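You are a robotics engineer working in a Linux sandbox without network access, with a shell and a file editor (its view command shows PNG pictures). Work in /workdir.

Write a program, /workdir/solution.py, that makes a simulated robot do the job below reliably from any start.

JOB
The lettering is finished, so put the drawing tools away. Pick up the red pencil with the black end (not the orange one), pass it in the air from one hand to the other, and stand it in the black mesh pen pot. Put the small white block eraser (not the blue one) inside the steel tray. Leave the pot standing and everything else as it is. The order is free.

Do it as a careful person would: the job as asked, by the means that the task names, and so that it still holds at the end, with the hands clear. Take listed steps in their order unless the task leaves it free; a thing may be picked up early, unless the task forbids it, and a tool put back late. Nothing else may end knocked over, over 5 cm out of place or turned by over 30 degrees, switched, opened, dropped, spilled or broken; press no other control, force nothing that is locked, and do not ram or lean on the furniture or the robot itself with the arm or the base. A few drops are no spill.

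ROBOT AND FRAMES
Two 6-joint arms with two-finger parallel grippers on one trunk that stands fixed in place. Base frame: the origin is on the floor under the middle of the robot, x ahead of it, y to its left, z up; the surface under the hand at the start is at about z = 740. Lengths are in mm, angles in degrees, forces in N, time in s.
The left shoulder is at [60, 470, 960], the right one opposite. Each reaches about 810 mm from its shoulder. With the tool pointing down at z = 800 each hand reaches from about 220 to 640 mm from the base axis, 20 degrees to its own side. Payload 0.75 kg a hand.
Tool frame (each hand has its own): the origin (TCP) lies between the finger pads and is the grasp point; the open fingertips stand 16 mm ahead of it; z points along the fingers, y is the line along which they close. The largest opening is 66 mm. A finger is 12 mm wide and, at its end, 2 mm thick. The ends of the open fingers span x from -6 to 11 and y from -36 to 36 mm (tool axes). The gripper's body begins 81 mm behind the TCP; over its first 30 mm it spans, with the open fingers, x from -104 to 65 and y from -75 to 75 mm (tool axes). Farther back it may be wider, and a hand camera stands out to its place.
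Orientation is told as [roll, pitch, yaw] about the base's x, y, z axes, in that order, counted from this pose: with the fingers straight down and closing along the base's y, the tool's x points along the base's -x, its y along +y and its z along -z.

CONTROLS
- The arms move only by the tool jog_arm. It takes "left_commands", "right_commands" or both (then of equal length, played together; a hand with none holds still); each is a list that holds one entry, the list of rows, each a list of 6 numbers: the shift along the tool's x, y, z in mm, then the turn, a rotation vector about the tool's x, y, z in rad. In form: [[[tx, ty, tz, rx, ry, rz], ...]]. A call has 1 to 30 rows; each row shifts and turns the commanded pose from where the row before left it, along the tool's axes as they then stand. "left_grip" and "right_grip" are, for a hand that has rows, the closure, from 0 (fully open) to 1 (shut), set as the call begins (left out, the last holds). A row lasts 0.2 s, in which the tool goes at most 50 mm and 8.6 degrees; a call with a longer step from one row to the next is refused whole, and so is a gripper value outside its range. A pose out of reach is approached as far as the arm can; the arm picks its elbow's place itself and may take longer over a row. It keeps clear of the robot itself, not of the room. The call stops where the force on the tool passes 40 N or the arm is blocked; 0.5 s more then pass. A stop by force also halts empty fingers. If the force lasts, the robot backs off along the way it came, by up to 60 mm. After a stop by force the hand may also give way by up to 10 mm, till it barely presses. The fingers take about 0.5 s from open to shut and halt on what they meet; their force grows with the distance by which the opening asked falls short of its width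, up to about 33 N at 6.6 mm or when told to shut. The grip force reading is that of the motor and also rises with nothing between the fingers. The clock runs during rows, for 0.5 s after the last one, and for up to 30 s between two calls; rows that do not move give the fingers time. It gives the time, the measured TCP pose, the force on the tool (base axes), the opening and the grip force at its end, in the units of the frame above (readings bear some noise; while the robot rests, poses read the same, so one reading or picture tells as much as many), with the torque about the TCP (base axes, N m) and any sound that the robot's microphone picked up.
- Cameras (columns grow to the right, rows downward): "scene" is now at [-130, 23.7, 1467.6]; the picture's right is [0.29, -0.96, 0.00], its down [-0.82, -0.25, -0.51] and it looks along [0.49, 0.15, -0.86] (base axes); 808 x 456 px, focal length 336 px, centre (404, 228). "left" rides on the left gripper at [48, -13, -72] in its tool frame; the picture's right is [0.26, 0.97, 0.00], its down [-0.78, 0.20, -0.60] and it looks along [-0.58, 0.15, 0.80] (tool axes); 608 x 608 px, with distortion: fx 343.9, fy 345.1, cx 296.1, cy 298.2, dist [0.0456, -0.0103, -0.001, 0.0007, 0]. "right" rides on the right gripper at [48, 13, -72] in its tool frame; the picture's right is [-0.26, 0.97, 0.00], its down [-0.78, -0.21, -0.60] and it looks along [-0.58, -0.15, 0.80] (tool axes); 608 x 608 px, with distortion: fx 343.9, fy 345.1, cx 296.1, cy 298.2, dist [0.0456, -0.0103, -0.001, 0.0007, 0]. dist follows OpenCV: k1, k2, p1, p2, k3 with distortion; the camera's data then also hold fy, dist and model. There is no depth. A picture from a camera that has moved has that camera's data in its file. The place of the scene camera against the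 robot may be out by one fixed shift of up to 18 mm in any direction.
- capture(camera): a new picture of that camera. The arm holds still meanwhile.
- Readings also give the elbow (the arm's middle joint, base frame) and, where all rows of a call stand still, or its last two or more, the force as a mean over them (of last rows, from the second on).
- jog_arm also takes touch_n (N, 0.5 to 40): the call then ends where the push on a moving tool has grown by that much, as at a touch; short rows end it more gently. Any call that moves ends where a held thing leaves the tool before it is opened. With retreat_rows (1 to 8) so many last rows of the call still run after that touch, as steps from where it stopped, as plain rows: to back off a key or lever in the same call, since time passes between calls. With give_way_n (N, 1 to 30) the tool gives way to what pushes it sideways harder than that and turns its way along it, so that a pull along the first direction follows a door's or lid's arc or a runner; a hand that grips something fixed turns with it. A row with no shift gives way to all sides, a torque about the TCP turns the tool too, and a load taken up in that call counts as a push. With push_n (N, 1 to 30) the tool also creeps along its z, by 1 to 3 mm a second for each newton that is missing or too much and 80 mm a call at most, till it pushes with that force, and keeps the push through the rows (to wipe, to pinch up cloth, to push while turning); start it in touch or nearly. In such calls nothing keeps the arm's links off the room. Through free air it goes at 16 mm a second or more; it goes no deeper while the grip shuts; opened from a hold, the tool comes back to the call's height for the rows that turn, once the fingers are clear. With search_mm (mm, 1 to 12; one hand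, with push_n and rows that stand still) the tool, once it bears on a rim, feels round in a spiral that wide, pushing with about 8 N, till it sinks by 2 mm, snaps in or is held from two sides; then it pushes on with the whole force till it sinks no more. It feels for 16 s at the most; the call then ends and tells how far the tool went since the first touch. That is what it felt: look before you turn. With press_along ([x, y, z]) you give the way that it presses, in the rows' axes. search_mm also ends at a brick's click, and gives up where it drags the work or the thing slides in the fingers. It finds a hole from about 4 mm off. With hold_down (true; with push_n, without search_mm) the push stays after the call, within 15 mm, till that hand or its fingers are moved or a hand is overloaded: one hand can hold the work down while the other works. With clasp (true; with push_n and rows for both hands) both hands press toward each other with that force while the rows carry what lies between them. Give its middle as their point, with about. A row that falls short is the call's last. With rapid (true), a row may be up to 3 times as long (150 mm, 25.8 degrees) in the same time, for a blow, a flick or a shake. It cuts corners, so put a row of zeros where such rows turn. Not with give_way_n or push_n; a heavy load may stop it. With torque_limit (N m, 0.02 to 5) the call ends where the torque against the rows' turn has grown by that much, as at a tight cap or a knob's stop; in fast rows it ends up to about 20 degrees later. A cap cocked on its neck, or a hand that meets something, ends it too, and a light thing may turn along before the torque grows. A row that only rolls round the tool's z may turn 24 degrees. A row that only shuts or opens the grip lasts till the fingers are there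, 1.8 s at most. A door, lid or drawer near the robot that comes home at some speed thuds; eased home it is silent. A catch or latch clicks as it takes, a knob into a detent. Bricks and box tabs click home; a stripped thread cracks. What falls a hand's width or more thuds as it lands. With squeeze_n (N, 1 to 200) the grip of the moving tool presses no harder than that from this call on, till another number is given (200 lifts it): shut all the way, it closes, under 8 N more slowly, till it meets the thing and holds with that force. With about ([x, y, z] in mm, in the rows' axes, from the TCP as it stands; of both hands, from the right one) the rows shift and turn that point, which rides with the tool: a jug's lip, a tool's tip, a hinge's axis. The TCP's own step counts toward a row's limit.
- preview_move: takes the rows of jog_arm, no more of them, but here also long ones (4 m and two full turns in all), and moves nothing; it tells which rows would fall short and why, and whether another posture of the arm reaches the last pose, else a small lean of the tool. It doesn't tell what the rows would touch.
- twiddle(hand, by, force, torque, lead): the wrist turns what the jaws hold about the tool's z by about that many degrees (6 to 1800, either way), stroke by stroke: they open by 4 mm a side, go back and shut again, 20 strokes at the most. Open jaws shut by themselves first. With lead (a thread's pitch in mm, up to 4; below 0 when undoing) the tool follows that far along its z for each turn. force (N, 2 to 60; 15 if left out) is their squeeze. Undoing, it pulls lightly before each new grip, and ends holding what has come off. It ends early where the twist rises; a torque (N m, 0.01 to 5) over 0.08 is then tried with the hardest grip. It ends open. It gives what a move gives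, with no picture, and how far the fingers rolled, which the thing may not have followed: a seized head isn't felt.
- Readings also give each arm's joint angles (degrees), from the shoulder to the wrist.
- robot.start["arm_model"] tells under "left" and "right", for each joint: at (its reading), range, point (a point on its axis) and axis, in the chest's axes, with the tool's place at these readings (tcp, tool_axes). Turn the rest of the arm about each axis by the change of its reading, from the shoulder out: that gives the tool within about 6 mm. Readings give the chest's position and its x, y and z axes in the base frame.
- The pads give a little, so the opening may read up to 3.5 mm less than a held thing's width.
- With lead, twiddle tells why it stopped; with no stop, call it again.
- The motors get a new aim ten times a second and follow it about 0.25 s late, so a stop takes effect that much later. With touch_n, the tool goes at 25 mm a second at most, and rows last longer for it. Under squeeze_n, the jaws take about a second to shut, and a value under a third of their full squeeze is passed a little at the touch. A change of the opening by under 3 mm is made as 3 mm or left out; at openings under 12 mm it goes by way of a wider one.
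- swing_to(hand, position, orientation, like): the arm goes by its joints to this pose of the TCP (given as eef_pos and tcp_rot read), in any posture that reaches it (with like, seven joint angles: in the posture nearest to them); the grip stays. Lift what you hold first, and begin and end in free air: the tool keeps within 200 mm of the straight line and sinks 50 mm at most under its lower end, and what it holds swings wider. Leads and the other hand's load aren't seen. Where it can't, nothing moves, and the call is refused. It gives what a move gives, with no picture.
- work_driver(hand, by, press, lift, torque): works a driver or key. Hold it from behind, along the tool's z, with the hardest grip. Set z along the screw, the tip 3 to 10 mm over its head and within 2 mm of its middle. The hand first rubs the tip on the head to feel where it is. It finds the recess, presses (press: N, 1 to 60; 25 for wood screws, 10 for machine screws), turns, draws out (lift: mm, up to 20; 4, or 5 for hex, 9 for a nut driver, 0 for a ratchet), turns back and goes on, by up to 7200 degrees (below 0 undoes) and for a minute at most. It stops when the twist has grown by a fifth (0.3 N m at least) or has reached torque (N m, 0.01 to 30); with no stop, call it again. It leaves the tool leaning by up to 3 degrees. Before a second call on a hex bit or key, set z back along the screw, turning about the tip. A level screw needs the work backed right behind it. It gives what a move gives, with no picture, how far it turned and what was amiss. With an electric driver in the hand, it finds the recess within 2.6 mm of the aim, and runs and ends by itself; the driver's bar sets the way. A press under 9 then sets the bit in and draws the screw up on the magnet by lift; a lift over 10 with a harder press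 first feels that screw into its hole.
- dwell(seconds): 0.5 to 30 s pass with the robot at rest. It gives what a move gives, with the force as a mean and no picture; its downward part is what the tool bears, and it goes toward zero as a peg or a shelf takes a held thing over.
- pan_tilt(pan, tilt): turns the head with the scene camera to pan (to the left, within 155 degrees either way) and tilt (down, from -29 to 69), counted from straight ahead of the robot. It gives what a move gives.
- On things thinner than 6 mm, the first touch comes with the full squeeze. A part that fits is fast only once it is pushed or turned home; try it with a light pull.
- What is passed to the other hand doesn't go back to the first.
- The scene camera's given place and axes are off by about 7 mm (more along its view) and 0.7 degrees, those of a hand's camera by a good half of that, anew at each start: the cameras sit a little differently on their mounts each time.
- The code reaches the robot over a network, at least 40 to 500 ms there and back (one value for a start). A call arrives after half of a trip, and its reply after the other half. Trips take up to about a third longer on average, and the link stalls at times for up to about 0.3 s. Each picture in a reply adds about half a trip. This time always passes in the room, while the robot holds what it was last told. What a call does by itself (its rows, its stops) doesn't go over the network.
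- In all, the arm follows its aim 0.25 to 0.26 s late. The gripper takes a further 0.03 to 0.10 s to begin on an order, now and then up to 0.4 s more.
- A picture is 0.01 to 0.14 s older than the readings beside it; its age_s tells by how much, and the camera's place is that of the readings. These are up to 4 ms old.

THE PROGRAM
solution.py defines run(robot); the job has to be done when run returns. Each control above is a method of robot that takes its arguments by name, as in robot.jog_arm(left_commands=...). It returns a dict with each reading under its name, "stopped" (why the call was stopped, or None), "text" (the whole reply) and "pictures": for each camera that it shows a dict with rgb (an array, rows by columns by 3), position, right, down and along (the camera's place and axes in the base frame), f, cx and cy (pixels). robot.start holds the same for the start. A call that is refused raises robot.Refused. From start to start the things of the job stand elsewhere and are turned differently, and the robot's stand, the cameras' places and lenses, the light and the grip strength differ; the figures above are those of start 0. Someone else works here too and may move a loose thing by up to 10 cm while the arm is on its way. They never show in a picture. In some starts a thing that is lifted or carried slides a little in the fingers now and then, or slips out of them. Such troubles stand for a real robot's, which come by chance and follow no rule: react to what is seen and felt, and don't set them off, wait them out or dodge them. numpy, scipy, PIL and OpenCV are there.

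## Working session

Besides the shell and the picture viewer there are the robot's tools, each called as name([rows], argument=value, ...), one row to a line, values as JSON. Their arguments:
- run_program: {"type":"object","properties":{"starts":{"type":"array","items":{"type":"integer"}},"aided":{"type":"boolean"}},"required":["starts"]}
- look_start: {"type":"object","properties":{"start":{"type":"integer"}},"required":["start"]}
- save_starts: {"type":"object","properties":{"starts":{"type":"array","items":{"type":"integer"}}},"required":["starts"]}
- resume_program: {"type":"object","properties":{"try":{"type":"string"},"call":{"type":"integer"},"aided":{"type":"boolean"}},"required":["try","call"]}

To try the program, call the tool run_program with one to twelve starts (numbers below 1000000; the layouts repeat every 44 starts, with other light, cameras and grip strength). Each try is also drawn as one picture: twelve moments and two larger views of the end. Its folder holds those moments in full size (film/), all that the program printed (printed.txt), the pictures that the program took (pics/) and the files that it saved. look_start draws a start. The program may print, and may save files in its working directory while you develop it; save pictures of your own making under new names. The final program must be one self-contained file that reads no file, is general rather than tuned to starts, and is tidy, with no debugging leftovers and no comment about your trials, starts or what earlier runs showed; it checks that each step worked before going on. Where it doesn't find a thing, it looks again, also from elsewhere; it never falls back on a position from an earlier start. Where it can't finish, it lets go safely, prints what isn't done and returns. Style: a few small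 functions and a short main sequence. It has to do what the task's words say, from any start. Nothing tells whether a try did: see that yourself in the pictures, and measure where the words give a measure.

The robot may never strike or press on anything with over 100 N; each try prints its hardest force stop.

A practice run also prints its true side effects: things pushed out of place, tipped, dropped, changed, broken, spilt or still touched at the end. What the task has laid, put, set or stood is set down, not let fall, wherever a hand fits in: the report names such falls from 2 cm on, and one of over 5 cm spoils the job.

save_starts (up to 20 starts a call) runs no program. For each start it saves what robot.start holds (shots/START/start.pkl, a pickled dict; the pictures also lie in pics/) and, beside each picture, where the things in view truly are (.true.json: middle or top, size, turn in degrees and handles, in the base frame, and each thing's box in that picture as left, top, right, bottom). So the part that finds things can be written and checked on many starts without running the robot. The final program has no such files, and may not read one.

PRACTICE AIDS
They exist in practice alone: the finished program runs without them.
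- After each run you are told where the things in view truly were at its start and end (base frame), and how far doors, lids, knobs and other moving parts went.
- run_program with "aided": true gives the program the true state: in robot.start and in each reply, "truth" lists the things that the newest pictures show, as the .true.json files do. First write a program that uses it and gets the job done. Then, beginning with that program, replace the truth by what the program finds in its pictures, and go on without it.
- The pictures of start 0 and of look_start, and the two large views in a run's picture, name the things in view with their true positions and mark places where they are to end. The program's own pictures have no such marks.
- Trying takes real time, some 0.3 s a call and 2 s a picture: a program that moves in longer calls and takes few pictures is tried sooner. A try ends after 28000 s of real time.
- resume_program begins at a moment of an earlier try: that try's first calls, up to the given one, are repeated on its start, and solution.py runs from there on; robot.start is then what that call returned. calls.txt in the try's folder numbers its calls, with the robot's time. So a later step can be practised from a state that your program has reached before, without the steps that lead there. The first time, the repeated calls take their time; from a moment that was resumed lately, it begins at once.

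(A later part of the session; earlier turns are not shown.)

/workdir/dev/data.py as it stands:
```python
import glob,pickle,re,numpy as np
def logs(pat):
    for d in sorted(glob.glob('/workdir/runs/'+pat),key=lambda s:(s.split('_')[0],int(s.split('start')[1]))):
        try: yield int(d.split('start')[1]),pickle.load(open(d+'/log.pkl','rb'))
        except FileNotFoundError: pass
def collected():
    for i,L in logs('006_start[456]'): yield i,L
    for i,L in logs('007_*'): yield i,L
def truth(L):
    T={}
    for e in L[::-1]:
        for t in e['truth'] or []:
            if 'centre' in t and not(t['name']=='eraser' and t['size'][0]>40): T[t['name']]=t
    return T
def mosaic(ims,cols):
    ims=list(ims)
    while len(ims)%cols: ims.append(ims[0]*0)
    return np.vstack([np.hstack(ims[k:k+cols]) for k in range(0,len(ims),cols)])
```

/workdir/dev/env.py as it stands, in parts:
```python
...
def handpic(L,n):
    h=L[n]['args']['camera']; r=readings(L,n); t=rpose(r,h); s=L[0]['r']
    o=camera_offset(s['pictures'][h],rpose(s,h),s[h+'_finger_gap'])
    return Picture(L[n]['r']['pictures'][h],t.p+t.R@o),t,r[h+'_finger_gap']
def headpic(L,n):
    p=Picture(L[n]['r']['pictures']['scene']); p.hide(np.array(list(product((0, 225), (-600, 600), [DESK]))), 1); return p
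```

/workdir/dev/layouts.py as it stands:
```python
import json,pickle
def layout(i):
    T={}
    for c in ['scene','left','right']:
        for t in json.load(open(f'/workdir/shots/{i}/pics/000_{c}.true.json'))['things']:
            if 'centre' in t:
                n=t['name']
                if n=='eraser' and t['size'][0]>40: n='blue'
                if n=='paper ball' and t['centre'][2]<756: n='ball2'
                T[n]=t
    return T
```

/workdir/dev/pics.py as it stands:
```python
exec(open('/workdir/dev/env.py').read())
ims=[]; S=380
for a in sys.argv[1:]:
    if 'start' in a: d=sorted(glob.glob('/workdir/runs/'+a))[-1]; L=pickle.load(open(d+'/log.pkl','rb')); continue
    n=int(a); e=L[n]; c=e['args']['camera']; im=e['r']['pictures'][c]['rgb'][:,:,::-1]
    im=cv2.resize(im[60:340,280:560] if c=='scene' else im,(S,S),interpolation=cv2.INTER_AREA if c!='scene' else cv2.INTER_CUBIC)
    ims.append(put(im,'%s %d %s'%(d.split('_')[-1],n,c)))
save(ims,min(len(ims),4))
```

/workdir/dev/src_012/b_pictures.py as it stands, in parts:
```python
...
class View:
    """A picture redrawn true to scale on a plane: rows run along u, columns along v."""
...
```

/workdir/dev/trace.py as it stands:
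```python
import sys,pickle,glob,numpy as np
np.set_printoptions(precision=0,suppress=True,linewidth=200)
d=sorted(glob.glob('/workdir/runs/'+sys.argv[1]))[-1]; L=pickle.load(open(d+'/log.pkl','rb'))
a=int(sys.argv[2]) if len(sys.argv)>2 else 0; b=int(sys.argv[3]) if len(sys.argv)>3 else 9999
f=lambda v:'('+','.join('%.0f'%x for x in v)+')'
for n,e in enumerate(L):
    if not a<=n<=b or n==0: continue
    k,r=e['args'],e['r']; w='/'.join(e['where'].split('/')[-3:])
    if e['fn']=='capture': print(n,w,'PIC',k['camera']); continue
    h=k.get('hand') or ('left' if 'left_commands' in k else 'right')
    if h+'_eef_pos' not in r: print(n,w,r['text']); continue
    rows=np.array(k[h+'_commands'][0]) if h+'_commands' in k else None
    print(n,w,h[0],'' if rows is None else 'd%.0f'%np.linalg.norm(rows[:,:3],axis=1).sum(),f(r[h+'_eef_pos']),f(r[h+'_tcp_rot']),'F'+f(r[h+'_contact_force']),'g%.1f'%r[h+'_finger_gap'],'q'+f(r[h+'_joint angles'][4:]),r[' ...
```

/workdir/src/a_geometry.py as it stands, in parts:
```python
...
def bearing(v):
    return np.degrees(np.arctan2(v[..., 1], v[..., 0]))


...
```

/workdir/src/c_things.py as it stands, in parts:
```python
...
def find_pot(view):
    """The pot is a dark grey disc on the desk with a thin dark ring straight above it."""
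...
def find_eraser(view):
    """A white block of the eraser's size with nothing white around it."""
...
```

run_program(starts=[44,47,51,52,53,54,55,56], aided=true)

```text
start 44: the program ran to its end; ended at 251 s after 131 calls; force stops 0; side effects: none; picture: runs/013_start44/film.png
truly, at the start (base frame, mm): HB pencil middle [552.0, -111.0, 744.0], turned -81.0 degrees; pen pot top [410.0, 17.0, 744.0], turned -149.0 degrees; eraser middle [453.0, -64.0, 745.0], turned 61.0 degrees; steel tray top [360.0, 253.0, 744.0], turned -166.0 degrees; pen pot middle [410.0, 17.0, 789.0], turned -149.0 degrees; pot sharpener middle [426.0, 267.0, 760.0], turned -135.0 degrees; steel tray middle [360.0, 253.0, 753.0], turned -166.0 degrees; paper ball middle [403.0, -332.0, 757.0]; ruler middle [505.0, 315.0, 764.0], turned -112.0 degrees; sponge middle [304.0, -417.0, 756.0]; practice sheet middle [487.0, -459.0, 740.0], its own corners [[509.0, -332.0, 740.0], [361.0, -481.0, 740.0], [465.0, -585.0, 740.0], [614.0, -437.0, 740.0]], 100% lying open; paper ball middle [276.0, -516.0, 755.0]
truly, at the end (base frame, mm): HB pencil middle [405.0, 15.0, 830.0], turned -178.0 degrees; pen pot top [410.0, 17.0, 744.0], turned -149.0 degrees; eraser middle [351.0, 256.0, 749.0], turned 148.0 degrees; steel tray top [360.0, 253.0, 744.0], turned -166.0 degrees; sponge middle [304.0, -417.0, 756.0]; paper ball middle [276.0, -516.0, 755.0]; paper ball middle [403.0, -332.0, 757.0]; steel tray middle [360.0, 253.0, 753.0], turned -166.0 degrees; pot sharpener middle [426.0, 267.0, 760.0], turned -135.0 degrees; practice sheet middle [487.0, -459.0, 740.0], its own corners [[509.0, -332.0, 740.0], [361.0, -481.0, 740.0], [465.0, -585.0, 740.0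], [614.0, -437.0, 740.0]], 100% lying open; ruler middle [505.0, 315.0, 764.0], turned -111.0 degrees; shavings drawer middle [379.0, -675.0, 763.0], slid to 0.0 (shut 0.0, open 46.0); sharpener crank middle [337.0, -724.0, 801.0], turned to 0.0 degrees (shut 0.0, open 360.0); 2B pencil middle [622.0, -509.0, 744.0], turned -131.0 degrees; 4B pencil middle [649.0, -522.0, 744.0], turned -137.0 degrees
truly, parts that move: shavings drawer slides from 0 (shut) to 46 (open) mm: 0 at the start, 0 to 0 on the way, 0 at the end; sharpener crank turns from 0 (shut) to 360 (open) degrees: 0 at the start, 0 to 0 on the way, 0 at the end

start 47: the program ran to its end; ended at 266 s after 164 calls; force stops 0; side effects: none; picture: runs/013_start47/film.png
truly, at the start (base frame, mm): HB pencil middle [494.0, -260.0, 744.0], turned -130.0 degrees; eraser middle [460.0, -157.0, 745.0], turned 30.0 degrees; steel tray top [360.0, 253.0, 744.0], turned -166.0 degrees; pen pot middle [398.0, -80.0, 789.0], turned 162.0 degrees; paper ball middle [403.0, -332.0, 757.0]; steel tray middle [360.0, 253.0, 753.0], turned -166.0 degrees; pot sharpener middle [426.0, 267.0, 760.0], turned -135.0 degrees; sponge middle [304.0, -417.0, 756.0]; practice sheet middle [487.0, -459.0, 740.0], its own corners [[509.0, -332.0, 740.0], [361.0, -481.0, 740.0], [465.0, -585.0, 740.0], [614.0, -437.0, 740.0]], 100% lying open; ruler middle [505.0, 315.0, 764.0], turned -112.0 degrees; paper ball middle [276.0, -516.0, 755.0]; 2B pencil middle [622.0, -509.0, 744.0], turned -131.0 degrees; eraser middle [728.0, -424.0, 746.0], turned -110.0 degrees; 4B pencil middle [649.0, -522.0, 744.0], turned -137.0 degrees
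truly, at the end (base frame, mm): HB pencil middle [384.0, -64.0, 816.0], turned -58.0 degrees; pen pot top [389.0, -80.0, 744.0], turned 167.0 degrees; eraser middle [329.0, 227.0, 749.0], turned -44.0 degrees; steel tray top [354.0, 247.0, 744.0], turned -166.0 degrees; sponge middle [304.0, -417.0, 756.0]; paper ball middle [276.0, -516.0, 755.0]; paper ball middle [403.0, -332.0, 757.0]; steel tray middle [354.0, 247.0, 753.0], turned -166.0 degrees; pot sharpener middle [421.0, 262.0, 760.0], turned -135.0 degrees; practice sheet middle [487.0, -459.0, 740.0], its own corners [[509.0, -332.0, 740.0], [361.0, -481.0, 740.0], [465.0, -585.0, 740.0], [614.0, -437.0, 740.0]], 100% lying open; ruler middle [503.0, 312.0, 763.0], turned -112.0 degrees; shavings drawer middle [379.0, -675.0, 763.0], slid to 0.0 (shut 0.0, open 46.0); sharpener crank middle [337.0, -724.0, 801.0], turned to 0.0 degrees (shut 0.0, open 360.0); pen pot middle [389.0, -80.0, 789.0], turned 167.0 degrees; 2B pencil middle [622.0, -509.0, 744.0], turned -131.0 degrees; 4B pencil middle [649.0, -522.0, 744.0], turned -137.0 degrees
truly, parts that move: shavings drawer slides from 0 (shut) to 46 (open) mm: 0 at the start, 0 to 0 on the way, 0 at the end; sharpener crank turns from 0 (shut) to 360 (open) degrees: 0 at the start, 0 to 0 on the way, 0 at the end
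Setback: something is in the way under the eraser

start 51: the program ran to its end; ended at 204 s after 107 calls; force stops 0; side effects: none; picture: runs/013_start51/film.png
truly, at the start (base frame, mm): HB pencil middle [534.0, -218.0, 744.0], turned 160.0 degrees; pen pot top [325.0, -5.0, 744.0], turned 116.0 degrees; eraser middle [601.0, 96.0, 745.0], turned 168.0 degrees; steel tray top [395.0, 289.0, 744.0], turned -166.0 degrees; pen pot middle [325.0, -5.0, 789.0], turned 116.0 degrees; steel tray middle [395.0, 289.0, 753.0], turned -166.0 degrees; pot sharpener middle [462.0, 302.0, 760.0], turned -135.0 degrees; ruler middle [540.0, 350.0, 764.0], turned -112.0 degrees; paper ball middle [438.0, -296.0, 757.0]; sponge middle [339.0, -382.0, 756.0]
truly, at the end (base frame, mm): HB pencil middle [325.0, -9.0, 830.0], turned -49.0 degrees; eraser middle [368.0, 280.0, 749.0], turned 152.0 degrees; steel tray top [395.0, 289.0, 744.0], turned -166.0 degrees; paper ball middle [312.0, -480.0, 755.0]; sponge middle [339.0, -382.0, 756.0]; steel tray middle [395.0, 289.0, 753.0], turned -166.0 degrees; paper ball middle [438.0, -296.0, 757.0]; pot sharpener middle [462.0, 302.0, 760.0], turned -135.0 degrees; sharpener crank middle [373.0, -688.0, 801.0], turned to 0.0 degrees (shut 0.0, open 360.0); shavings drawer middle [415.0, -639.0, 763.0], slid to 0.0 (shut 0.0, open 46.0); practice sheet middle [523.0, -423.0, 740.0], its own corners [[545.0, -297.0, 740.0], [396.0, -445.0, 740.0], [501.0, -550.0, 740.0], [649.0, -402.0, 740.0]], 100% lying open; ruler middle [540.0, 350.0, 764.0], turned -111.0 degrees; 2B pencil middle [658.0, -474.0, 744.0], turned -131.0 degrees
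truly, parts that move: sharpener crank turns from 0 (shut) to 360 (open) degrees: 0 at the start, 0 to 0 on the way, 0 at the end; shavings drawer slides from 0 (shut) to 46 (open) mm: 0 at the start, 0 to 0 on the way, 0 at the end

start 52: the program ran to its end; ended at 188 s after 113 calls; force stops 0; side effects: none; picture: runs/013_start52/film.png
truly, at the start (base frame, mm): HB pencil middle [589.0, -197.0, 744.0], turned -68.0 degrees; pen pot top [345.0, -65.0, 744.0], turned -23.0 degrees; eraser middle [565.0, 98.0, 745.0], turned -91.0 degrees; steel tray top [360.0, 253.0, 744.0], turned -166.0 degrees; pot sharpener middle [426.0, 267.0, 760.0], turned -135.0 degrees; steel tray middle [360.0, 253.0, 753.0], turned -166.0 degrees; pen pot middle [345.0, -65.0, 789.0], turned -23.0 degrees; ruler middle [505.0, 315.0, 764.0], turned -112.0 degrees; paper ball middle [403.0, -332.0, 757.0]; sponge middle [304.0, -417.0, 756.0]; practice sheet middle [487.0, -459.0, 740.0], its own corners [[509.0, -332.0, 740.0], [361.0, -481.0, 740.0], [465.0, -585.0, 740.0], [614.0, -437.0, 740.0]], 100% lying open; paper ball middle [276.0, -516.0, 755.0]
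truly, at the end (base frame, mm): HB pencil middle [337.0, -51.0, 816.0], turned -57.0 degrees; eraser middle [344.0, 251.0, 749.0], turned -41.0 degrees; steel tray top [360.0, 253.0, 744.0], turned -166.0 degrees; sponge middle [304.0, -417.0, 756.0]; paper ball middle [276.0, -516.0, 755.0]; paper ball middle [403.0, -332.0, 757.0]; steel tray middle [360.0, 253.0, 753.0], turned -166.0 degrees; pot sharpener middle [426.0, 267.0, 760.0], turned -135.0 degrees; practice sheet middle [487.0, -459.0, 740.0], its own corners [[509.0, -332.0, 740.0], [361.0, -481.0, 740.0], [465.0, -585.0, 740.0], [614.0, -437.0, 740.0]], 100% lying open; ruler middle [505.0, 315.0, 764.0], turned -111.0 degrees; shavings drawer middle [379.0, -675.0, 763.0], slid to 0.0 (shut 0.0, open 46.0); sharpener crank middle [337.0, -724.0, 801.0], turned to 0.0 degrees (shut 0.0, open 360.0); pen pot middle [345.0, -65.0, 789.0], turned -23.0 degrees; 2B pencil middle [622.0, -509.0, 744.0], turned -131.0 degrees; 4B pencil middle [649.0, -522.0, 744.0], turned -137.0 degrees
truly, parts that move: shavings drawer slides from 0 (shut) to 46 (open) mm: 0 at the start, 0 to 0 on the way, 0 at the end; sharpener crank turns from 0 (shut) to 360 (open) degrees: 0 at the start, 0 to 0 on the way, 0 at the end

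start 53: the program ran to its end; ended at 317 s after 202 calls; force stops 0; side effects: none; picture: runs/013_start53/film.png
truly, at the start (base frame, mm): HB pencil middle [595.0, -209.0, 744.0], turned 69.0 degrees; pen pot top [430.0, -140.0, 744.0], turned -167.0 degrees; eraser middle [545.0, -12.0, 745.0], turned 144.0 degrees; steel tray top [360.0, 253.0, 744.0], turned -166.0 degrees; steel tray middle [360.0, 253.0, 753.0], turned -166.0 degrees; pot sharpener middle [426.0, 267.0, 760.0], turned -135.0 degrees; pen pot middle [430.0, -140.0, 789.0], turned -167.0 degrees; ruler middle [505.0, 315.0, 764.0], turned -112.0 degrees; paper ball middle [403.0, -332.0, 757.0]; sponge middle [304.0, -417.0, 756.0]
truly, at the end (base frame, mm): HB pencil middle [412.0, -140.0, 814.0], turned -136.0 degrees; eraser middle [340.0, 242.0, 749.0], turned 136.0 degrees; steel tray top [353.0, 246.0, 744.0], turned -166.0 degrees; sponge middle [304.0, -417.0, 756.0]; paper ball middle [277.0, -516.0, 755.0]; paper ball middle [403.0, -332.0, 757.0]; steel tray middle [353.0, 246.0, 753.0], turned -166.0 degrees; pot sharpener middle [421.0, 261.0, 760.0], turned -135.0 degrees; practice sheet middle [487.0, -459.0, 740.0], its own corners [[509.0, -332.0, 740.0], [361.0, -481.0, 740.0], [465.0, -585.0, 740.0], [614.0, -437.0, 740.0]], 100% lying open; ruler middle [502.0, 311.0, 763.0], turned -112.0 degrees; shavings drawer middle [379.0, -675.0, 763.0], slid to 0.0 (shut 0.0, open 46.0); sharpener crank middle [337.0, -724.0, 801.0], turned to 0.0 degrees (shut 0.0, open 360.0); pen pot middle [426.0, -133.0, 789.0], turned -174.0 degrees; 2B pencil middle [622.0, -509.0, 744.0], turned -131.0 degrees; 4B pencil middle [649.0, -522.0, 744.0],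 turned -137.0 degrees
truly, parts that move: shavings drawer slides from 0 (shut) to 46 (open) mm: 0 at the start, 0 to 0 on the way, 0 at the end; sharpener crank turns from 0 (shut) to 360 (open) degrees: 0 at the start, 0 to 0 on the way, 0 at the end
Setback: the eraser has been moved
Setback: the eraser has been moved
Setback: the eraser has been moved
Setback: the eraser has been moved
Setback: the eraser has been moved
Setback: the eraser has been moved
Setback: the eraser is no longer under the hand
Setback: the eraser is no longer under the hand

start 54: the program ran to its end; ended at 223 s after 129 calls; force stops 0; side effects: none; picture: runs/013_start54/film.png
truly, at the start (base frame, mm): HB pencil middle [612.0, -245.0, 744.0], turned -73.0 degrees; eraser middle [536.0, -44.0, 745.0], turned 42.0 degrees; steel tray top [360.0, 253.0, 744.0], turned -166.0 degrees; pen pot middle [322.0, -62.0, 789.0], turned 88.0 degrees; paper ball middle [403.0, -332.0, 757.0]; steel tray middle [360.0, 253.0, 753.0], turned -166.0 degrees; pot sharpener middle [426.0, 267.0, 760.0], turned -135.0 degrees; sponge middle [304.0, -417.0, 756.0]; ruler middle [505.0, 315.0, 764.0], turned -112.0 degrees; practice sheet middle [487.0, -459.0, 740.0], its own corners [[509.0, -332.0, 740.0], [361.0, -481.0, 740.0], [465.0, -585.0, 740.0], [614.0, -437.0, 740.0]], 100% lying open; paper ball middle [277.0, -516.0, 755.0]
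truly, at the end (base frame, mm): HB pencil middle [324.0, -64.0, 830.0], turned 55.0 degrees; pen pot top [323.0, -62.0, 744.0], turned 88.0 degrees; eraser middle [357.0, 251.0, 749.0], turned 142.0 degrees; steel tray top [360.0, 253.0, 744.0], turned -166.0 degrees; sponge middle [304.0, -417.0, 756.0]; paper ball middle [277.0, -516.0, 755.0]; paper ball middle [403.0, -332.0, 757.0]; steel tray middle [360.0, 253.0, 753.0], turned -166.0 degrees; pot sharpener middle [426.0, 267.0, 760.0], turned -135.0 degrees; practice sheet middle [487.0, -459.0, 740.0], its own corners [[509.0, -332.0, 740.0], [361.0, -481.0, 740.0], [465.0, -585.0, 740.0], [614.0, -437.0, 740.0]], 100% lying open; ruler middle [505.0, 315.0, 764.0], turned -111.0 degrees; shavings drawer middle [379.0, -675.0, 763.0], slid to 0.0 (shut 0.0, open 46.0); sharpener crank middle [337.0, -724.0, 801.0], turned to 0.0 degrees (shut 0.0, open 360.0); pen pot middle [323.0, -62.0, 789.0], turned 88.0 degrees; 2B pencil middle [622.0, -509.0, 744.0], turned -131.0 degrees; 4B pencil middle [649.0, -522.0, 744.0], turned -137.0 degrees
truly, parts that move: shavings drawer slides from 0 (shut) to 46 (open) mm: 0 at the start, 0 to 0 on the way, 0 at the end; sharpener crank turns from 0 (shut) to 360 (open) degrees: 0 at the start, 0 to 0 on the way, 0 at the end

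start 55: the program ran to its end; ended at 244 s after 139 calls; force stops 0; side effects: none; picture: runs/013_start55/film.png
truly, at the start (base frame, mm): HB pencil middle [541.0, -207.0, 744.0], turned -28.0 degrees; pen pot top [277.0, -66.0, 744.0], turned -111.0 degrees; eraser middle [497.0, -74.0, 745.0], turned -180.0 degrees; steel tray top [360.0, 253.0, 744.0], turned -166.0 degrees; pen pot middle [277.0, -66.0, 789.0], turned -111.0 degrees; steel tray middle [360.0, 253.0, 753.0], turned -166.0 degrees; pot sharpener middle [426.0, 267.0, 760.0], turned -135.0 degrees; paper ball middle [403.0, -332.0, 757.0]; ruler middle [505.0, 315.0, 764.0], turned -112.0 degrees; sponge middle [304.0, -417.0, 756.0]
truly, at the end (base frame, mm): HB pencil middle [270.0, -52.0, 814.0], turned 88.0 degrees; pen pot top [277.0, -67.0, 744.0], turned -111.0 degrees; eraser middle [335.0, 242.0, 749.0], turned -39.0 degrees; steel tray top [360.0, 253.0, 744.0], turned -166.0 degrees; sponge middle [304.0, -417.0, 756.0]; paper ball middle [276.0, -516.0, 755.0]; paper ball middle [403.0, -332.0, 757.0]; steel tray middle [360.0, 253.0, 753.0], turned -166.0 degrees; pot sharpener middle [426.0, 267.0, 760.0], turned -135.0 degrees; practice sheet middle [487.0, -459.0, 740.0], its own corners [[509.0, -332.0, 740.0], [361.0, -481.0, 740.0], [465.0, -585.0, 740.0], [614.0, -437.0, 740.0]], 100% lying open; ruler middle [505.0, 315.0, 764.0], turned -111.0 degrees; shavings drawer middle [379.0, -675.0, 763.0], slid to 0.0 (shut 0.0, open 46.0); sharpener crank middle [337.0, -724.0, 801.0], turned to 0.0 degrees (shut 0.0, open 360.0); pen pot middle [277.0, -67.0, 789.0], turned -111.0 degrees; 2B pencil middle [622.0, -509.0, 744.0], turned -131.0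 degrees; 4B pencil middle [649.0, -522.0, 744.0], turned -137.0 degrees
truly, parts that move: shavings drawer slides from 0 (shut) to 46 (open) mm: 0 at the start, 0 to 0 on the way, 0 at the end; sharpener crank turns from 0 (shut) to 360 (open) degrees: 0 at the start, 0 to 0 on the way, 0 at the end

start 56: the program ran to its end; ended at 228 s after 126 calls; force stops 0; side effects: none; picture: runs/013_start56/film.png
truly, at the start (base frame, mm): HB pencil middle [562.0, -211.0, 744.0], turned 22.0 degrees; eraser middle [561.0, -73.0, 745.0], turned 152.0 degrees; steel tray top [360.0, 253.0, 744.0], turned -166.0 degrees; pen pot middle [302.0, -29.0, 789.0], turned 148.0 degrees; paper ball middle [403.0, -332.0, 757.0]; steel tray middle [360.0, 253.0, 753.0], turned -166.0 degrees; pot sharpener middle [426.0, 267.0, 760.0], turned -135.0 degrees; sponge middle [304.0, -417.0, 756.0]; ruler middle [505.0, 315.0, 764.0], turned -112.0 degrees; practice sheet middle [487.0, -459.0, 740.0], its own corners [[509.0, -332.0, 740.0], [361.0, -481.0, 740.0], [465.0, -585.0, 740.0], [614.0, -437.0, 740.0]], 100% lying open; paper ball middle [277.0, -516.0, 755.0]
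truly, at the end (base frame, mm): HB pencil middle [309.0, -42.0, 814.0], turned -57.0 degrees; eraser middle [360.0, 247.0, 749.0], turned 146.0 degrees; steel tray top [360.0, 253.0, 744.0], turned -166.0 degrees; sponge middle [304.0, -417.0, 756.0]; paper ball middle [277.0, -516.0, 755.0]; paper ball middle [403.0, -332.0, 757.0]; steel tray middle [360.0, 253.0, 753.0], turned -166.0 degrees; pot sharpener middle [426.0, 267.0, 760.0], turned -135.0 degrees; practice sheet middle [487.0, -459.0, 740.0], its own corners [[509.0, -332.0, 740.0], [361.0, -481.0, 740.0], [465.0, -585.0, 740.0], [614.0, -437.0, 740.0]], 100% lying open; ruler middle [505.0, 315.0, 764.0], turned -111.0 degrees; shavings drawer middle [379.0, -675.0, 763.0], slid to 0.0 (shut 0.0, open 46.0); sharpener crank middle [337.0, -724.0, 801.0], turned to 0.0 degrees (shut 0.0, open 360.0); 2B pencil middle [622.0, -509.0, 744.0], turned -131.0 degrees; pen pot middle [302.0, -29.0, 789.0], turned 148.0 degrees; 4B pencil middle [649.0, -522.0, 744.0], turned -137.0 degrees
truly, parts that move: shavings drawer slides from 0 (shut) to 46 (open) mm: 0 at the start, 0 to 0 on the way, 0 at the end; sharpener crank turns from 0 (shut) to 360 (open) degrees: 0 at the start, 0 to 0 on the way, 0 at the end
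```

```bash
cd /workdir
cat > dev/sum.py <<'E'
import sys,pickle,glob,numpy as np
sys.path.insert(0,'/workdir/dev')
from data import logs
np.set_printoptions(precision=0,suppress=True,linewidth=200)
def things(r):
    return {t['name']:np.array(t['centre']) for t in r.get('truth') or [] if 'centre' in t and not(t['name']=='eraser' and t['size'][0]>40) and t['name']!='paper ball'}
for i,L in logs(sys.argv[1]):
    T={};ev=[];held=set()
    for n,e in enumerate(L):
        r=e['r']
        for k,c in things(r).items():
            if k in T and k not in held and k not in('pot sharpener','ruler') and np.linalg.norm(c-T[k])>3.5: ev.append('%d %s %s'%(n,k.upper(),c-T[k]))
            T[k]=c
        if r.get('stopped'): ev.append('%d STOP %s'%(n,r['stopped'][:90]))
        if 'REFUSED' in r.get('text',''): ev.append('%d REF'%n)
        if r.get('sound'): ev.append('%d snd %s'%(n,r['sound']))
        w=e['where'].split('/')
        if 'push_n' in e['args'] and (n+1==len(L) or 'push_n' not in L[n+1]['args']) and 'push_n' not in L[min(n+2,len(L)-1)]['args']:
            h='left' if 'left_commands' in e['args'] else 'right'; ev.append('%d z%.0f'%(n,r[h+'_eef_pos'][2]))
        for h in('left','right'):
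            if e['args'].get(h+'_grip')==1: ev.append('%s%.1f'%(h[0],r[h+'_finger_gap'])); held.add('HB pencil' if 'put_pencil_away' in w else 'eraser')
        if 'aim_at_pot' in w and e['fn']=='capture': ev.append('aim')
    print(i,'; '.join(ev))
E
python3 dev/sum.py '013_*'; python3 dev/trace.py 013_start47 28 66; python3 dev/trace.py 013_start53 1 22
```

```text
44 22 z756; r18.4; 28 z761; 49 z758; l17.8; 58 z764; 79 HB PENCIL [-5.  0.  0.]; 81 z754; 82 HB PENCIL [10.  1.  0.]; r6.2; l3.5; aim; aim; 121 z876
47 19 z754; r28.1; 34 z837; 35 PEN POT [-9.  0.  0.]; 43 z764; 65 z760; l17.5; 74 z762; 75 STEEL TRAY [-6. -6.  0.]; 97 z755; r6.8; l6.8; l3.0; aim; aim; 145 z905; aim; 154 z904
51 17 ERASER [3. 6. 0.]; 19 z756; l17.2; 27 z770; 50 z756; r6.8; l6.6; l2.8; aim; aim; 97 z886
52 22 z762; l18.2; 30 z768; 54 HB PENCIL [11.  1.  0.]; 56 z760; 57 HB PENCIL [4. 0. 1.]; r7.0; l6.4; l3.1; aim; aim; 103 z892
53 116 z763; 117 ERASER [-3. -2.  2.]; l17.6; 125 z761; 126 STEEL TRAY [-6. -7.  0.]; 148 z758; r6.9; l6.9; l3.6; aim; 192 z885; 195 PEN POT [-4.  7.  0.]
54 17 ERASER [-4.  6.  0.]; 19 z758; r17.6; 25 z759; 47 z757; l17.2; 55 z762; 78 z760; 79 HB PENCIL [7. 2. 0.]; r6.2; l3.9; aim; aim; 119 z887
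55 17 ERASER [ 1. -6.  0.]; 19 z758; r17.6; 25 z756; 46 z760; l17.4; 54 z764; 78 z755; r6.9; l6.9; l3.8; aim; aim; aim; 129 z882
56 20 z754; r29.2; 26 z755; 47 z754; l17.8; 56 z762; 79 z756; r7.0; l3.4; aim; aim; 116 z883
28 set_down/move/jog r d193 (380,-81,912) (-5,18,-131) F(9,11,1) g28.1 q(6,50,175) 
29 set_down/move/jog r d192 (380,-81,912) (-5,18,-131) F(9,11,2) g28.1 q(6,50,175) 
30 lay_down/set_down/touch_down r d0 (382,-80,895) (-5,19,-131) F(3,3,7) g28.1 q(7,45,175) 
31 lay_down/set_down/touch_down r d0 (382,-80,879) (-5,19,-131) F(2,3,6) g28.1 q(7,42,174) 
32 lay_down/set_down/touch_down r d0 (382,-80,844) (-5,19,-131) F(2,3,5) g28.1 q(8,37,173) 
33 lay_down/set_down/touch_down r d0 (384,-78,837) (-5,20,-131) F(3,2,9) g28.1 q(8,36,173) 
34 lay_down/set_down/touch_down r d0 (383,-78,837) (-5,20,-131) F(1,1,7) g28.1 q(8,36,173) 
35 rise/move/jog r d203 (383,-83,980) (-5,17,-130) F(-2,-1,-9) g28.1 q(6,62,175) 
36 rise/move/jog r d60 (384,-82,1009) (-5,18,-130) F(-1,-0,-9) g28.1 q(6,66,175) 
37 park/travel/swing r  (280,-419,976) (-0,1,10) F(11,3,4) g28.1 q(0,75,3) 
38 attempt/<lambda>/survey r  (280,-420,976) (-0,1,10) F(11,4,4) g28.1 q(-0,75,3) 
39 <lambda>/survey/head_picture PIC scene
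40 lay_down/move/jog r d440 (280,12,919) (0,16,155) F(-8,-23,-3) g28.1 q(-16,84,-82) 
41 set_down/move/jog r d135 (287,31,789) (1,15,156) F(-9,-22,5) g28.1 q(-16,71,-79) 
42 lay_down/set_down/touch_down r d0 (287,32,766) (0,15,156) F(-4,-12,4) g28.1 q(-16,68,-78) 
43 lay_down/set_down/touch_down r d0 (287,32,764) (0,15,156) F(-6,-18,5) g28.1 q(-16,68,-78) 
44 set_down/let_go/grip r d0 (288,34,764) (-0,15,156) F(2,5,3) g54.0 q(-16,68,-78) 
45 rise/move/jog r d220 (276,-4,959) (2,16,156) F(1,-3,-8) g54.0 q(-16,90,-84) 
46 park/park/grip r d0 (276,-4,961) (2,16,156) F(-1,-3,-9) g66.1 q(-16,90,-84) 
47 park/travel/swing r  (280,-420,976) (-0,1,11) F(11,3,4) g66.1 q(0,75,2) 
48 <lambda>/survey/survey r  (280,-420,976) (0,1,10) F(11,3,3) g66.1 q(0,75,2) 
49 survey/survey/head_picture PIC scene
50 look_over/travel/swing l  (249,109,940) (-0,1,-62) F(-6,13,-3) g66.1 q(0,72,0) 
51 fetch/look_over/look PIC left
52 fetch/match_cameras/head_picture PIC scene
53 fetch/pick_up/grip l d0 (248,107,940) (-0,1,-62) F(-5,12,-1) g46.0 q(0,72,-0) 
54 pick_up/move/jog l d111 (283,7,904) (0,-4,-108) F(-9,18,-3) g46.0 q(2,73,-45) 
55 pick_up/move/jog l d83 (283,4,827) (0,-4,-108) F(2,-5,5) g46.0 q(3,61,-46) 
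56 pick_up/steer/look PIC left
57 pick_up/move/jog l d46 (280,15,783) (-0,-4,-108) F(2,-5,6) g46.0 q(4,54,-48) 
58 pick_up/steer/look PIC left
59 pick_up/move/jog l d6 (282,19,778) (-0,-4,-108) F(-7,10,4) g46.0 q(4,54,-48) 
60 pick_up/move/jog l d4 (284,19,778) (-0,-4,-108) F(-10,16,3) g46.0 q(4,54,-48) 
61 fetch/pick_up/touch_down l d0 (284,18,760) (-0,-4,-108) F(-7,12,8) g46.4 q(4,52,-48) 
62 fetch/pick_up/touch_down l d0 (285,18,760) (-0,-4,-108) F(-4,6,10) g46.7 q(4,52,-48) 
63 fetch/pick_up/grip l d0 (284,18,760) (-0,-4,-108) F(-4,7,8) g24.3 q(4,52,-48) 
64 fetch/pick_up/touch_down l d0 (284,18,760) (-0,-4,-108) F(-4,6,10) g24.3 q(4,52,-48) 
65 fetch/pick_up/touch_down l d0 (284,18,760) (-0,-4,-108) F(-5,7,10) g24.3 q(4,52,-48) 
66 fetch/pick_up/grip l d0 (284,18,760) (-0,-4,-108) F(-4,7,8) g17.5 q(4,52,-48) 
1 park/travel/swing r  (281,-418,976) (0,2,10) F(11,4,2) g65.9 q(0,75,3) 
2 park/travel/swing l  (280,419,975) (0,2,-10) F(11,-4,4) g65.9 q(0,75,3) 
3 attempt/<lambda>/survey r  (280,-419,974) (0,2,10) F(10,3,1) g65.9 q(0,75,3) 
4 <lambda>/survey/head_picture PIC scene
5 look_over/travel/swing l  (423,126,939) (-0,1,-43) F(-14,14,-4) g65.9 q(0,82,0) 
6 fetch/look_over/look PIC left
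7 fetch/match_cameras/head_picture PIC scene
8 fetch/pick_up/grip l d0 (423,125,939) (-0,1,-44) F(-13,14,-3) g48.0 q(0,82,-0) 
9 pick_up/move/jog l d188 (541,-10,901) (0,-39,-39) F(-17,18,1) g48.0 q(-7,39,11) 
10 pick_up/move/jog l d84 (550,-22,820) (0,-40,-39) F(-17,18,5) g48.0 q(-10,31,14) 
11 pick_up/steer/look PIC left
12 rise/move/jog l d163 (530,-1,948) (1,-38,-39) F(0,-0,-8) g48.0 q(-7,45,11) 
13 park/park/grip l d0 (530,-1,949) (0,-38,-39) F(2,-2,-7) g65.9 q(-7,46,11) 
14 park/travel/swing l  (281,419,975) (0,1,-10) F(12,-5,0) g65.9 q(-0,74,3) 
15 attempt/<lambda>/survey r  (279,-420,975) (0,2,10) F(5,2,-1) g65.9 q(0,75,3) 
16 <lambda>/survey/head_picture PIC scene
17 look_over/travel/swing l  (423,126,939) (0,1,-43) F(-14,14,-4) g65.9 q(-0,82,0) 
18 fetch/look_over/look PIC left
19 fetch/match_cameras/head_picture PIC scene
20 fetch/pick_up/grip l d0 (423,125,938) (0,1,-44) F(-14,15,-3) g48.0 q(-0,82,0) 
21 pick_up/move/jog l d187 (542,-13,902) (0,-39,-39) F(-16,18,0) g48.0 q(-7,40,11) 
22 pick_up/move/jog l d84 (549,-22,821) (-0,-40,-39) F(-8,10,5) g48.0 q(-9,30,14) 
```

```bash
cd /workdir && python3 dev/trace.py 013_start47 68 78;  python3 dev/trace.py 013_start47 135 160; python3 dev/trace.py 013_start53 118 127; python3 dev/pics.py 013_start47 138 140 146 149 155 013_start53 6 11 $(python3 - <<'E'
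import pickle
L=pickle.load(open('/workdir/runs/013_start53/log.pkl','rb'))
print(' '.join([str(n) for n,e in enumerate(L) if e['fn']=='capture' and 70<n<116 and 'steer' in e['where']][-5:]))
E
)
```

```text
68 lay_in_tray/move/jog l d210 (340,216,924) (-1,-1,-42) F(12,-12,-0) g17.5 q(1,64,-1) 
69 put_eraser_away/lay_in_tray/head_picture PIC scene
70 set_down/move/jog l d134 (345,219,805) (0,-2,-41) F(3,-2,6) g17.5 q(0,43,0) 
71 set_down/move/jog l d17 (338,224,792) (0,-0,-42) F(3,-1,6) g17.5 q(0,42,-0) 
72 lay_in_tray/set_down/touch_down l d0 (336,224,772) (0,0,-42) F(1,-1,6) g17.5 q(0,39,-0) 
73 lay_in_tray/set_down/touch_down l d0 (337,223,762) (0,-0,-42) F(2,-3,10) g17.5 q(0,37,-0) 
74 lay_in_tray/set_down/touch_down l d0 (337,223,762) (0,-0,-42) F(2,-2,11) g17.5 q(-0,37,-0) 
75 set_down/let_go/grip l d0 (339,225,762) (0,-0,-42) F(-0,2,10) g42.6 q(-0,37,-0) 
76 rise/move/jog l d218 (337,225,964) (0,2,-42) F(-0,0,-9) g43.3 q(-0,75,0) 
77 park/park/grip l d0 (336,225,966) (0,2,-42) F(3,-3,-5) g66.1 q(0,75,-0) 
78 park/travel/swing l  (281,419,976) (0,1,-10) F(12,-3,4) g66.1 q(-0,75,3) 
135 aim_at_pot/move/jog l d146 (389,-88,1013) (1,-75,-81) F(-10,15,1) g3.0 q(-76,-29,65) 
136 stand_in_pot/aim_at_pot/head_picture PIC scene
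137 aim_at_pot/move/jog l d13 (403,-86,1016) (-0,-77,-75) F(4,-5,2) g3.0 q(-64,-26,56) 
138 aim_at_pot/move/jog l d4 (402,-83,1006) (-1,-76,-73) F(7,-8,1) g3.0 q(-62,-25,54) 
139 aim_at_pot/move/jog l d8 (400,-83,1003) (-2,-76,-73) F(5,-6,1) g3.0 q(-64,-25,56) 
140 aim_at_pot/move/jog l d11 (399,-83,1005) (-0,-76,-75) F(1,-3,0) g3.0 q(-64,-26,55) 
141 stand_in_pot/aim_at_pot/head_picture PIC scene
142 put_pencil_away/stand_in_pot/touch_down l d0 (400,-86,990) (6,-78,-81) F(1,-4,6) g3.0 q(-53,-29,43) 
143 put_pencil_away/stand_in_pot/touch_down l d0 (400,-86,943) (6,-78,-81) F(1,-2,6) g3.0 q(-45,-33,34) 
144 put_pencil_away/stand_in_pot/touch_down l d0 (400,-86,905) (6,-79,-81) F(-8,9,12) g3.0 q(-40,-37,28) 
145 put_pencil_away/stand_in_pot/touch_down l d0 (400,-86,905) (6,-79,-82) F(-4,5,9) g3.0 q(-40,-38,28) 
146 put_pencil_away/stand_in_pot/head_picture PIC scene
147 rise/move/jog l d100 (401,-87,966) (-1,-76,-74) F(-1,1,-3) g1.9 q(-55,-29,46) 
148 aim_at_pot/move/jog l d48 (399,-82,1015) (-1,-77,-75) F(-0,1,-2) g1.9 q(-64,-26,56) 
149 stand_in_pot/aim_at_pot/head_picture PIC scene
150 put_pencil_away/stand_in_pot/touch_down l d0 (401,-82,1002) (7,-79,-82) F(2,-4,6) g1.9 q(-54,-29,44) 
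151 put_pencil_away/stand_in_pot/touch_down l d0 (402,-83,954) (6,-79,-81) F(0,-3,6) g1.9 q(-46,-33,35) 
152 put_pencil_away/stand_in_pot/touch_down l d0 (402,-83,907) (6,-79,-81) F(0,-2,5) g1.9 q(-40,-37,28) 
153 put_pencil_away/stand_in_pot/touch_down l d0 (402,-83,904) (7,-80,-82) F(-5,6,9) g1.9 q(-38,-39,26) 
154 put_pencil_away/stand_in_pot/touch_down l d0 (402,-83,904) (7,-80,-82) F(-5,6,8) g1.9 q(-38,-39,26) 
155 put_pencil_away/stand_in_pot/head_picture PIC scene
156 stand_in_pot/let_go/grip l d0 (402,-83,896) (5,-80,-80) F(1,-1,4) g27.7 q(-39,-39,26) 
157 back_off/move/jog l d94 (378,2,909) (0,-78,-75) F(8,-11,-8) g27.7 q(-40,-46,24) 
158 rise/move/jog l d71 (376,6,976) (-1,-78,-74) F(-0,2,-9) g27.7 q(-49,-39,35) 
159 park/park/grip l d0 (376,6,978) (0,-77,-75) F(1,-1,-10) g65.7 q(-50,-38,36) 
160 travel/move/jog l d306 (532,197,1156) (-170,-85,139) F(-0,-0,-10) g65.7 q(-1,-28,2) 
118 rise/move/jog l d157 (544,-4,877) (0,-37,-39) F(1,-0,-9) g17.6 q(-7,40,11) 
119 rise/move/jog l d44 (546,-10,920) (-0,-41,-39) F(9,-8,-5) g17.5 q(-6,40,10) 
120 lay_in_tray/move/jog l d305 (362,226,930) (-0,-2,-39) F(13,-10,-3) g17.5 q(0,65,-0) 
121 put_eraser_away/lay_in_tray/head_picture PIC scene
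122 set_down/move/jog l d140 (362,230,802) (-0,-2,-38) F(-1,0,6) g17.5 q(0,43,-0) 
123 lay_in_tray/set_down/touch_down l d0 (362,231,781) (-0,-1,-38) F(-1,0,6) g17.5 q(0,40,-0) 
124 lay_in_tray/set_down/touch_down l d0 (362,230,762) (-0,-1,-38) F(0,-1,9) g17.5 q(0,37,-0) 
125 lay_in_tray/set_down/touch_down l d0 (362,230,761) (-0,-1,-38) F(0,-1,10) g17.5 q(0,37,-0) 
126 set_down/let_go/grip l d0 (364,232,762) (0,-2,-38) F(-2,5,8) g43.0 q(0,37,-0) 
127 rise/move/jog l d218 (362,233,959) (0,1,-38) F(1,-0,-8) g43.5 q(0,74,-0) Traceback (most recent call last):
  File "/workdir/dev/pics.py", line 5, in <module>
    n=int(a); e=L[n]; c=e['args']['camera']; im=e['r']['pictures'][c]['rgb'][:,:,::-1]
                        ~~~~~~~~~^^^^^^^^^^
KeyError: 'camera'
```

```bash
cd /workdir && python3 dev/pics.py 013_start47 136 141 146 149 155 013_start53 6 11 $(python3 - <<'E'
import pickle
L=pickle.load(open('/workdir/runs/013_start53/log.pkl','rb'))
print(' '.join([str(n) for n,e in enumerate(L) if e['fn']=='capture' and 70<n<116 and 'steer' in e['where']][-5:]))
E
); python3 - <<'E'
exec(open('/workdir/dev/env.py').read())
i,L=next(logs('013_start47'))
for n in (136,141,146,149,155):
    T={t['name']:t for t in L[n]['r']['truth'] if 'centre' in t}; p=T['HB pencil']
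    print(n,p['centre'],p['yaw'],p['tilt'],p['foot_top_z'],T['pen pot']['centre'],find_pot(View(headpic(L,n),np.array([400,-80,744.]),(140,140),2)))
i,L=next(logs('013_start53'))
for n,e in enumerate(L[:116]):
    if e['fn']=='capture' and e['args']['camera']=='left':
        pic,t,g=handpic(L,n); s=find_eraser(View(pic,np.array([545,-12,745.]),(100,100),1))
        print(n,e['where'][-14:],t.p,'pitch%.0f'%np.degrees(np.arcsin(-t.R[2,0])),s and (s.p,int(bearing(s.along))))
E
```

```text
136 [385.0, -85.0, 938.0] 36.0 92 [852.0, 1024.0] [389.0, -80.0, 789.0] [376. -74. 740.]
141 [394.0, -81.0, 930.0] 22.0 91 [844.0, 1016.0] [389.0, -80.0, 789.0] [376. -74. 740.]
146 [391.0, -87.0, 830.0] -15.0 89 [744.0, 916.0] [389.0, -80.0, 789.0] [414. -44. 740.]
149 [393.0, -81.0, 941.0] -28.0 90 [855.0, 1027.0] [389.0, -80.0, 789.0] [376. -74. 740.]
155 [393.0, -85.0, 830.0] -39.0 88 [744.0, 915.0] [389.0, -80.0, 789.0] [376. -74. 740.]
6 look_over/look [422.7 126.  938.6] pitch-1 (array([553., -23., 745.]), 150)
11 _up/steer/look [550.4 -21.8 819.5] pitch40 (array([555., -22., 745.]), 66)
18 look_over/look [423.  125.9 939.2] pitch-1 (array([553., -23., 745.]), 150)
23 _up/steer/look [549.4 -22.5 820.6] pitch41 (array([556., -19., 745.]), 66)
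30 look_over/look [423.  126.  939.1] pitch-1 (array([553., -23., 745.]), 150)
35 _up/steer/look [549.4 -20.6 818.6] pitch40 (array([556., -18., 745.]), 66)
42 look_over/look [422.9 125.6 939.4] pitch-1 (array([554., -24., 745.]), 150)
47 _up/steer/look [550.6 -22.2 819.1] pitch40 (array([555., -19., 745.]), 66)
54 look_over/look [422.6 125.5 938.8] pitch-1 (array([554., -24., 745.]), 150)
59 _up/steer/look [549.3 -20.3 818.5] pitch40 (array([554., -22., 745.]), 66)
66 look_over/look [422.7 126.  938.5] pitch-1 (array([553., -23., 745.]), 150)
71 _up/steer/look [548.1 -21.6 821.4] pitch41 (array([554., -21., 745.]), 66)
78 look_over/look [422.7 125.8 939.1] pitch-1 (array([554., -24., 745.]), 150)
83 _up/steer/look [552.1 -23.8 823.6] pitch41 None
90 look_over/look [422.4 125.4 939.2] pitch-1 (array([554., -24., 745.]), 150)
95 _up/steer/look [549.9 -24.7 822.9] pitch40 (array([555., -19., 745.]), 66)
102 look_over/look [422.9 126.  939.3] pitch-1 (array([554., -24., 745.]), 150)
107 _up/steer/look [550.3 -23.5 818.3] pitch40 (array([554., -23., 745.]), 66)
109 _up/steer/look [547.8 -14.  783.9] pitch41 (array([557., -19., 745.]), 138)
```

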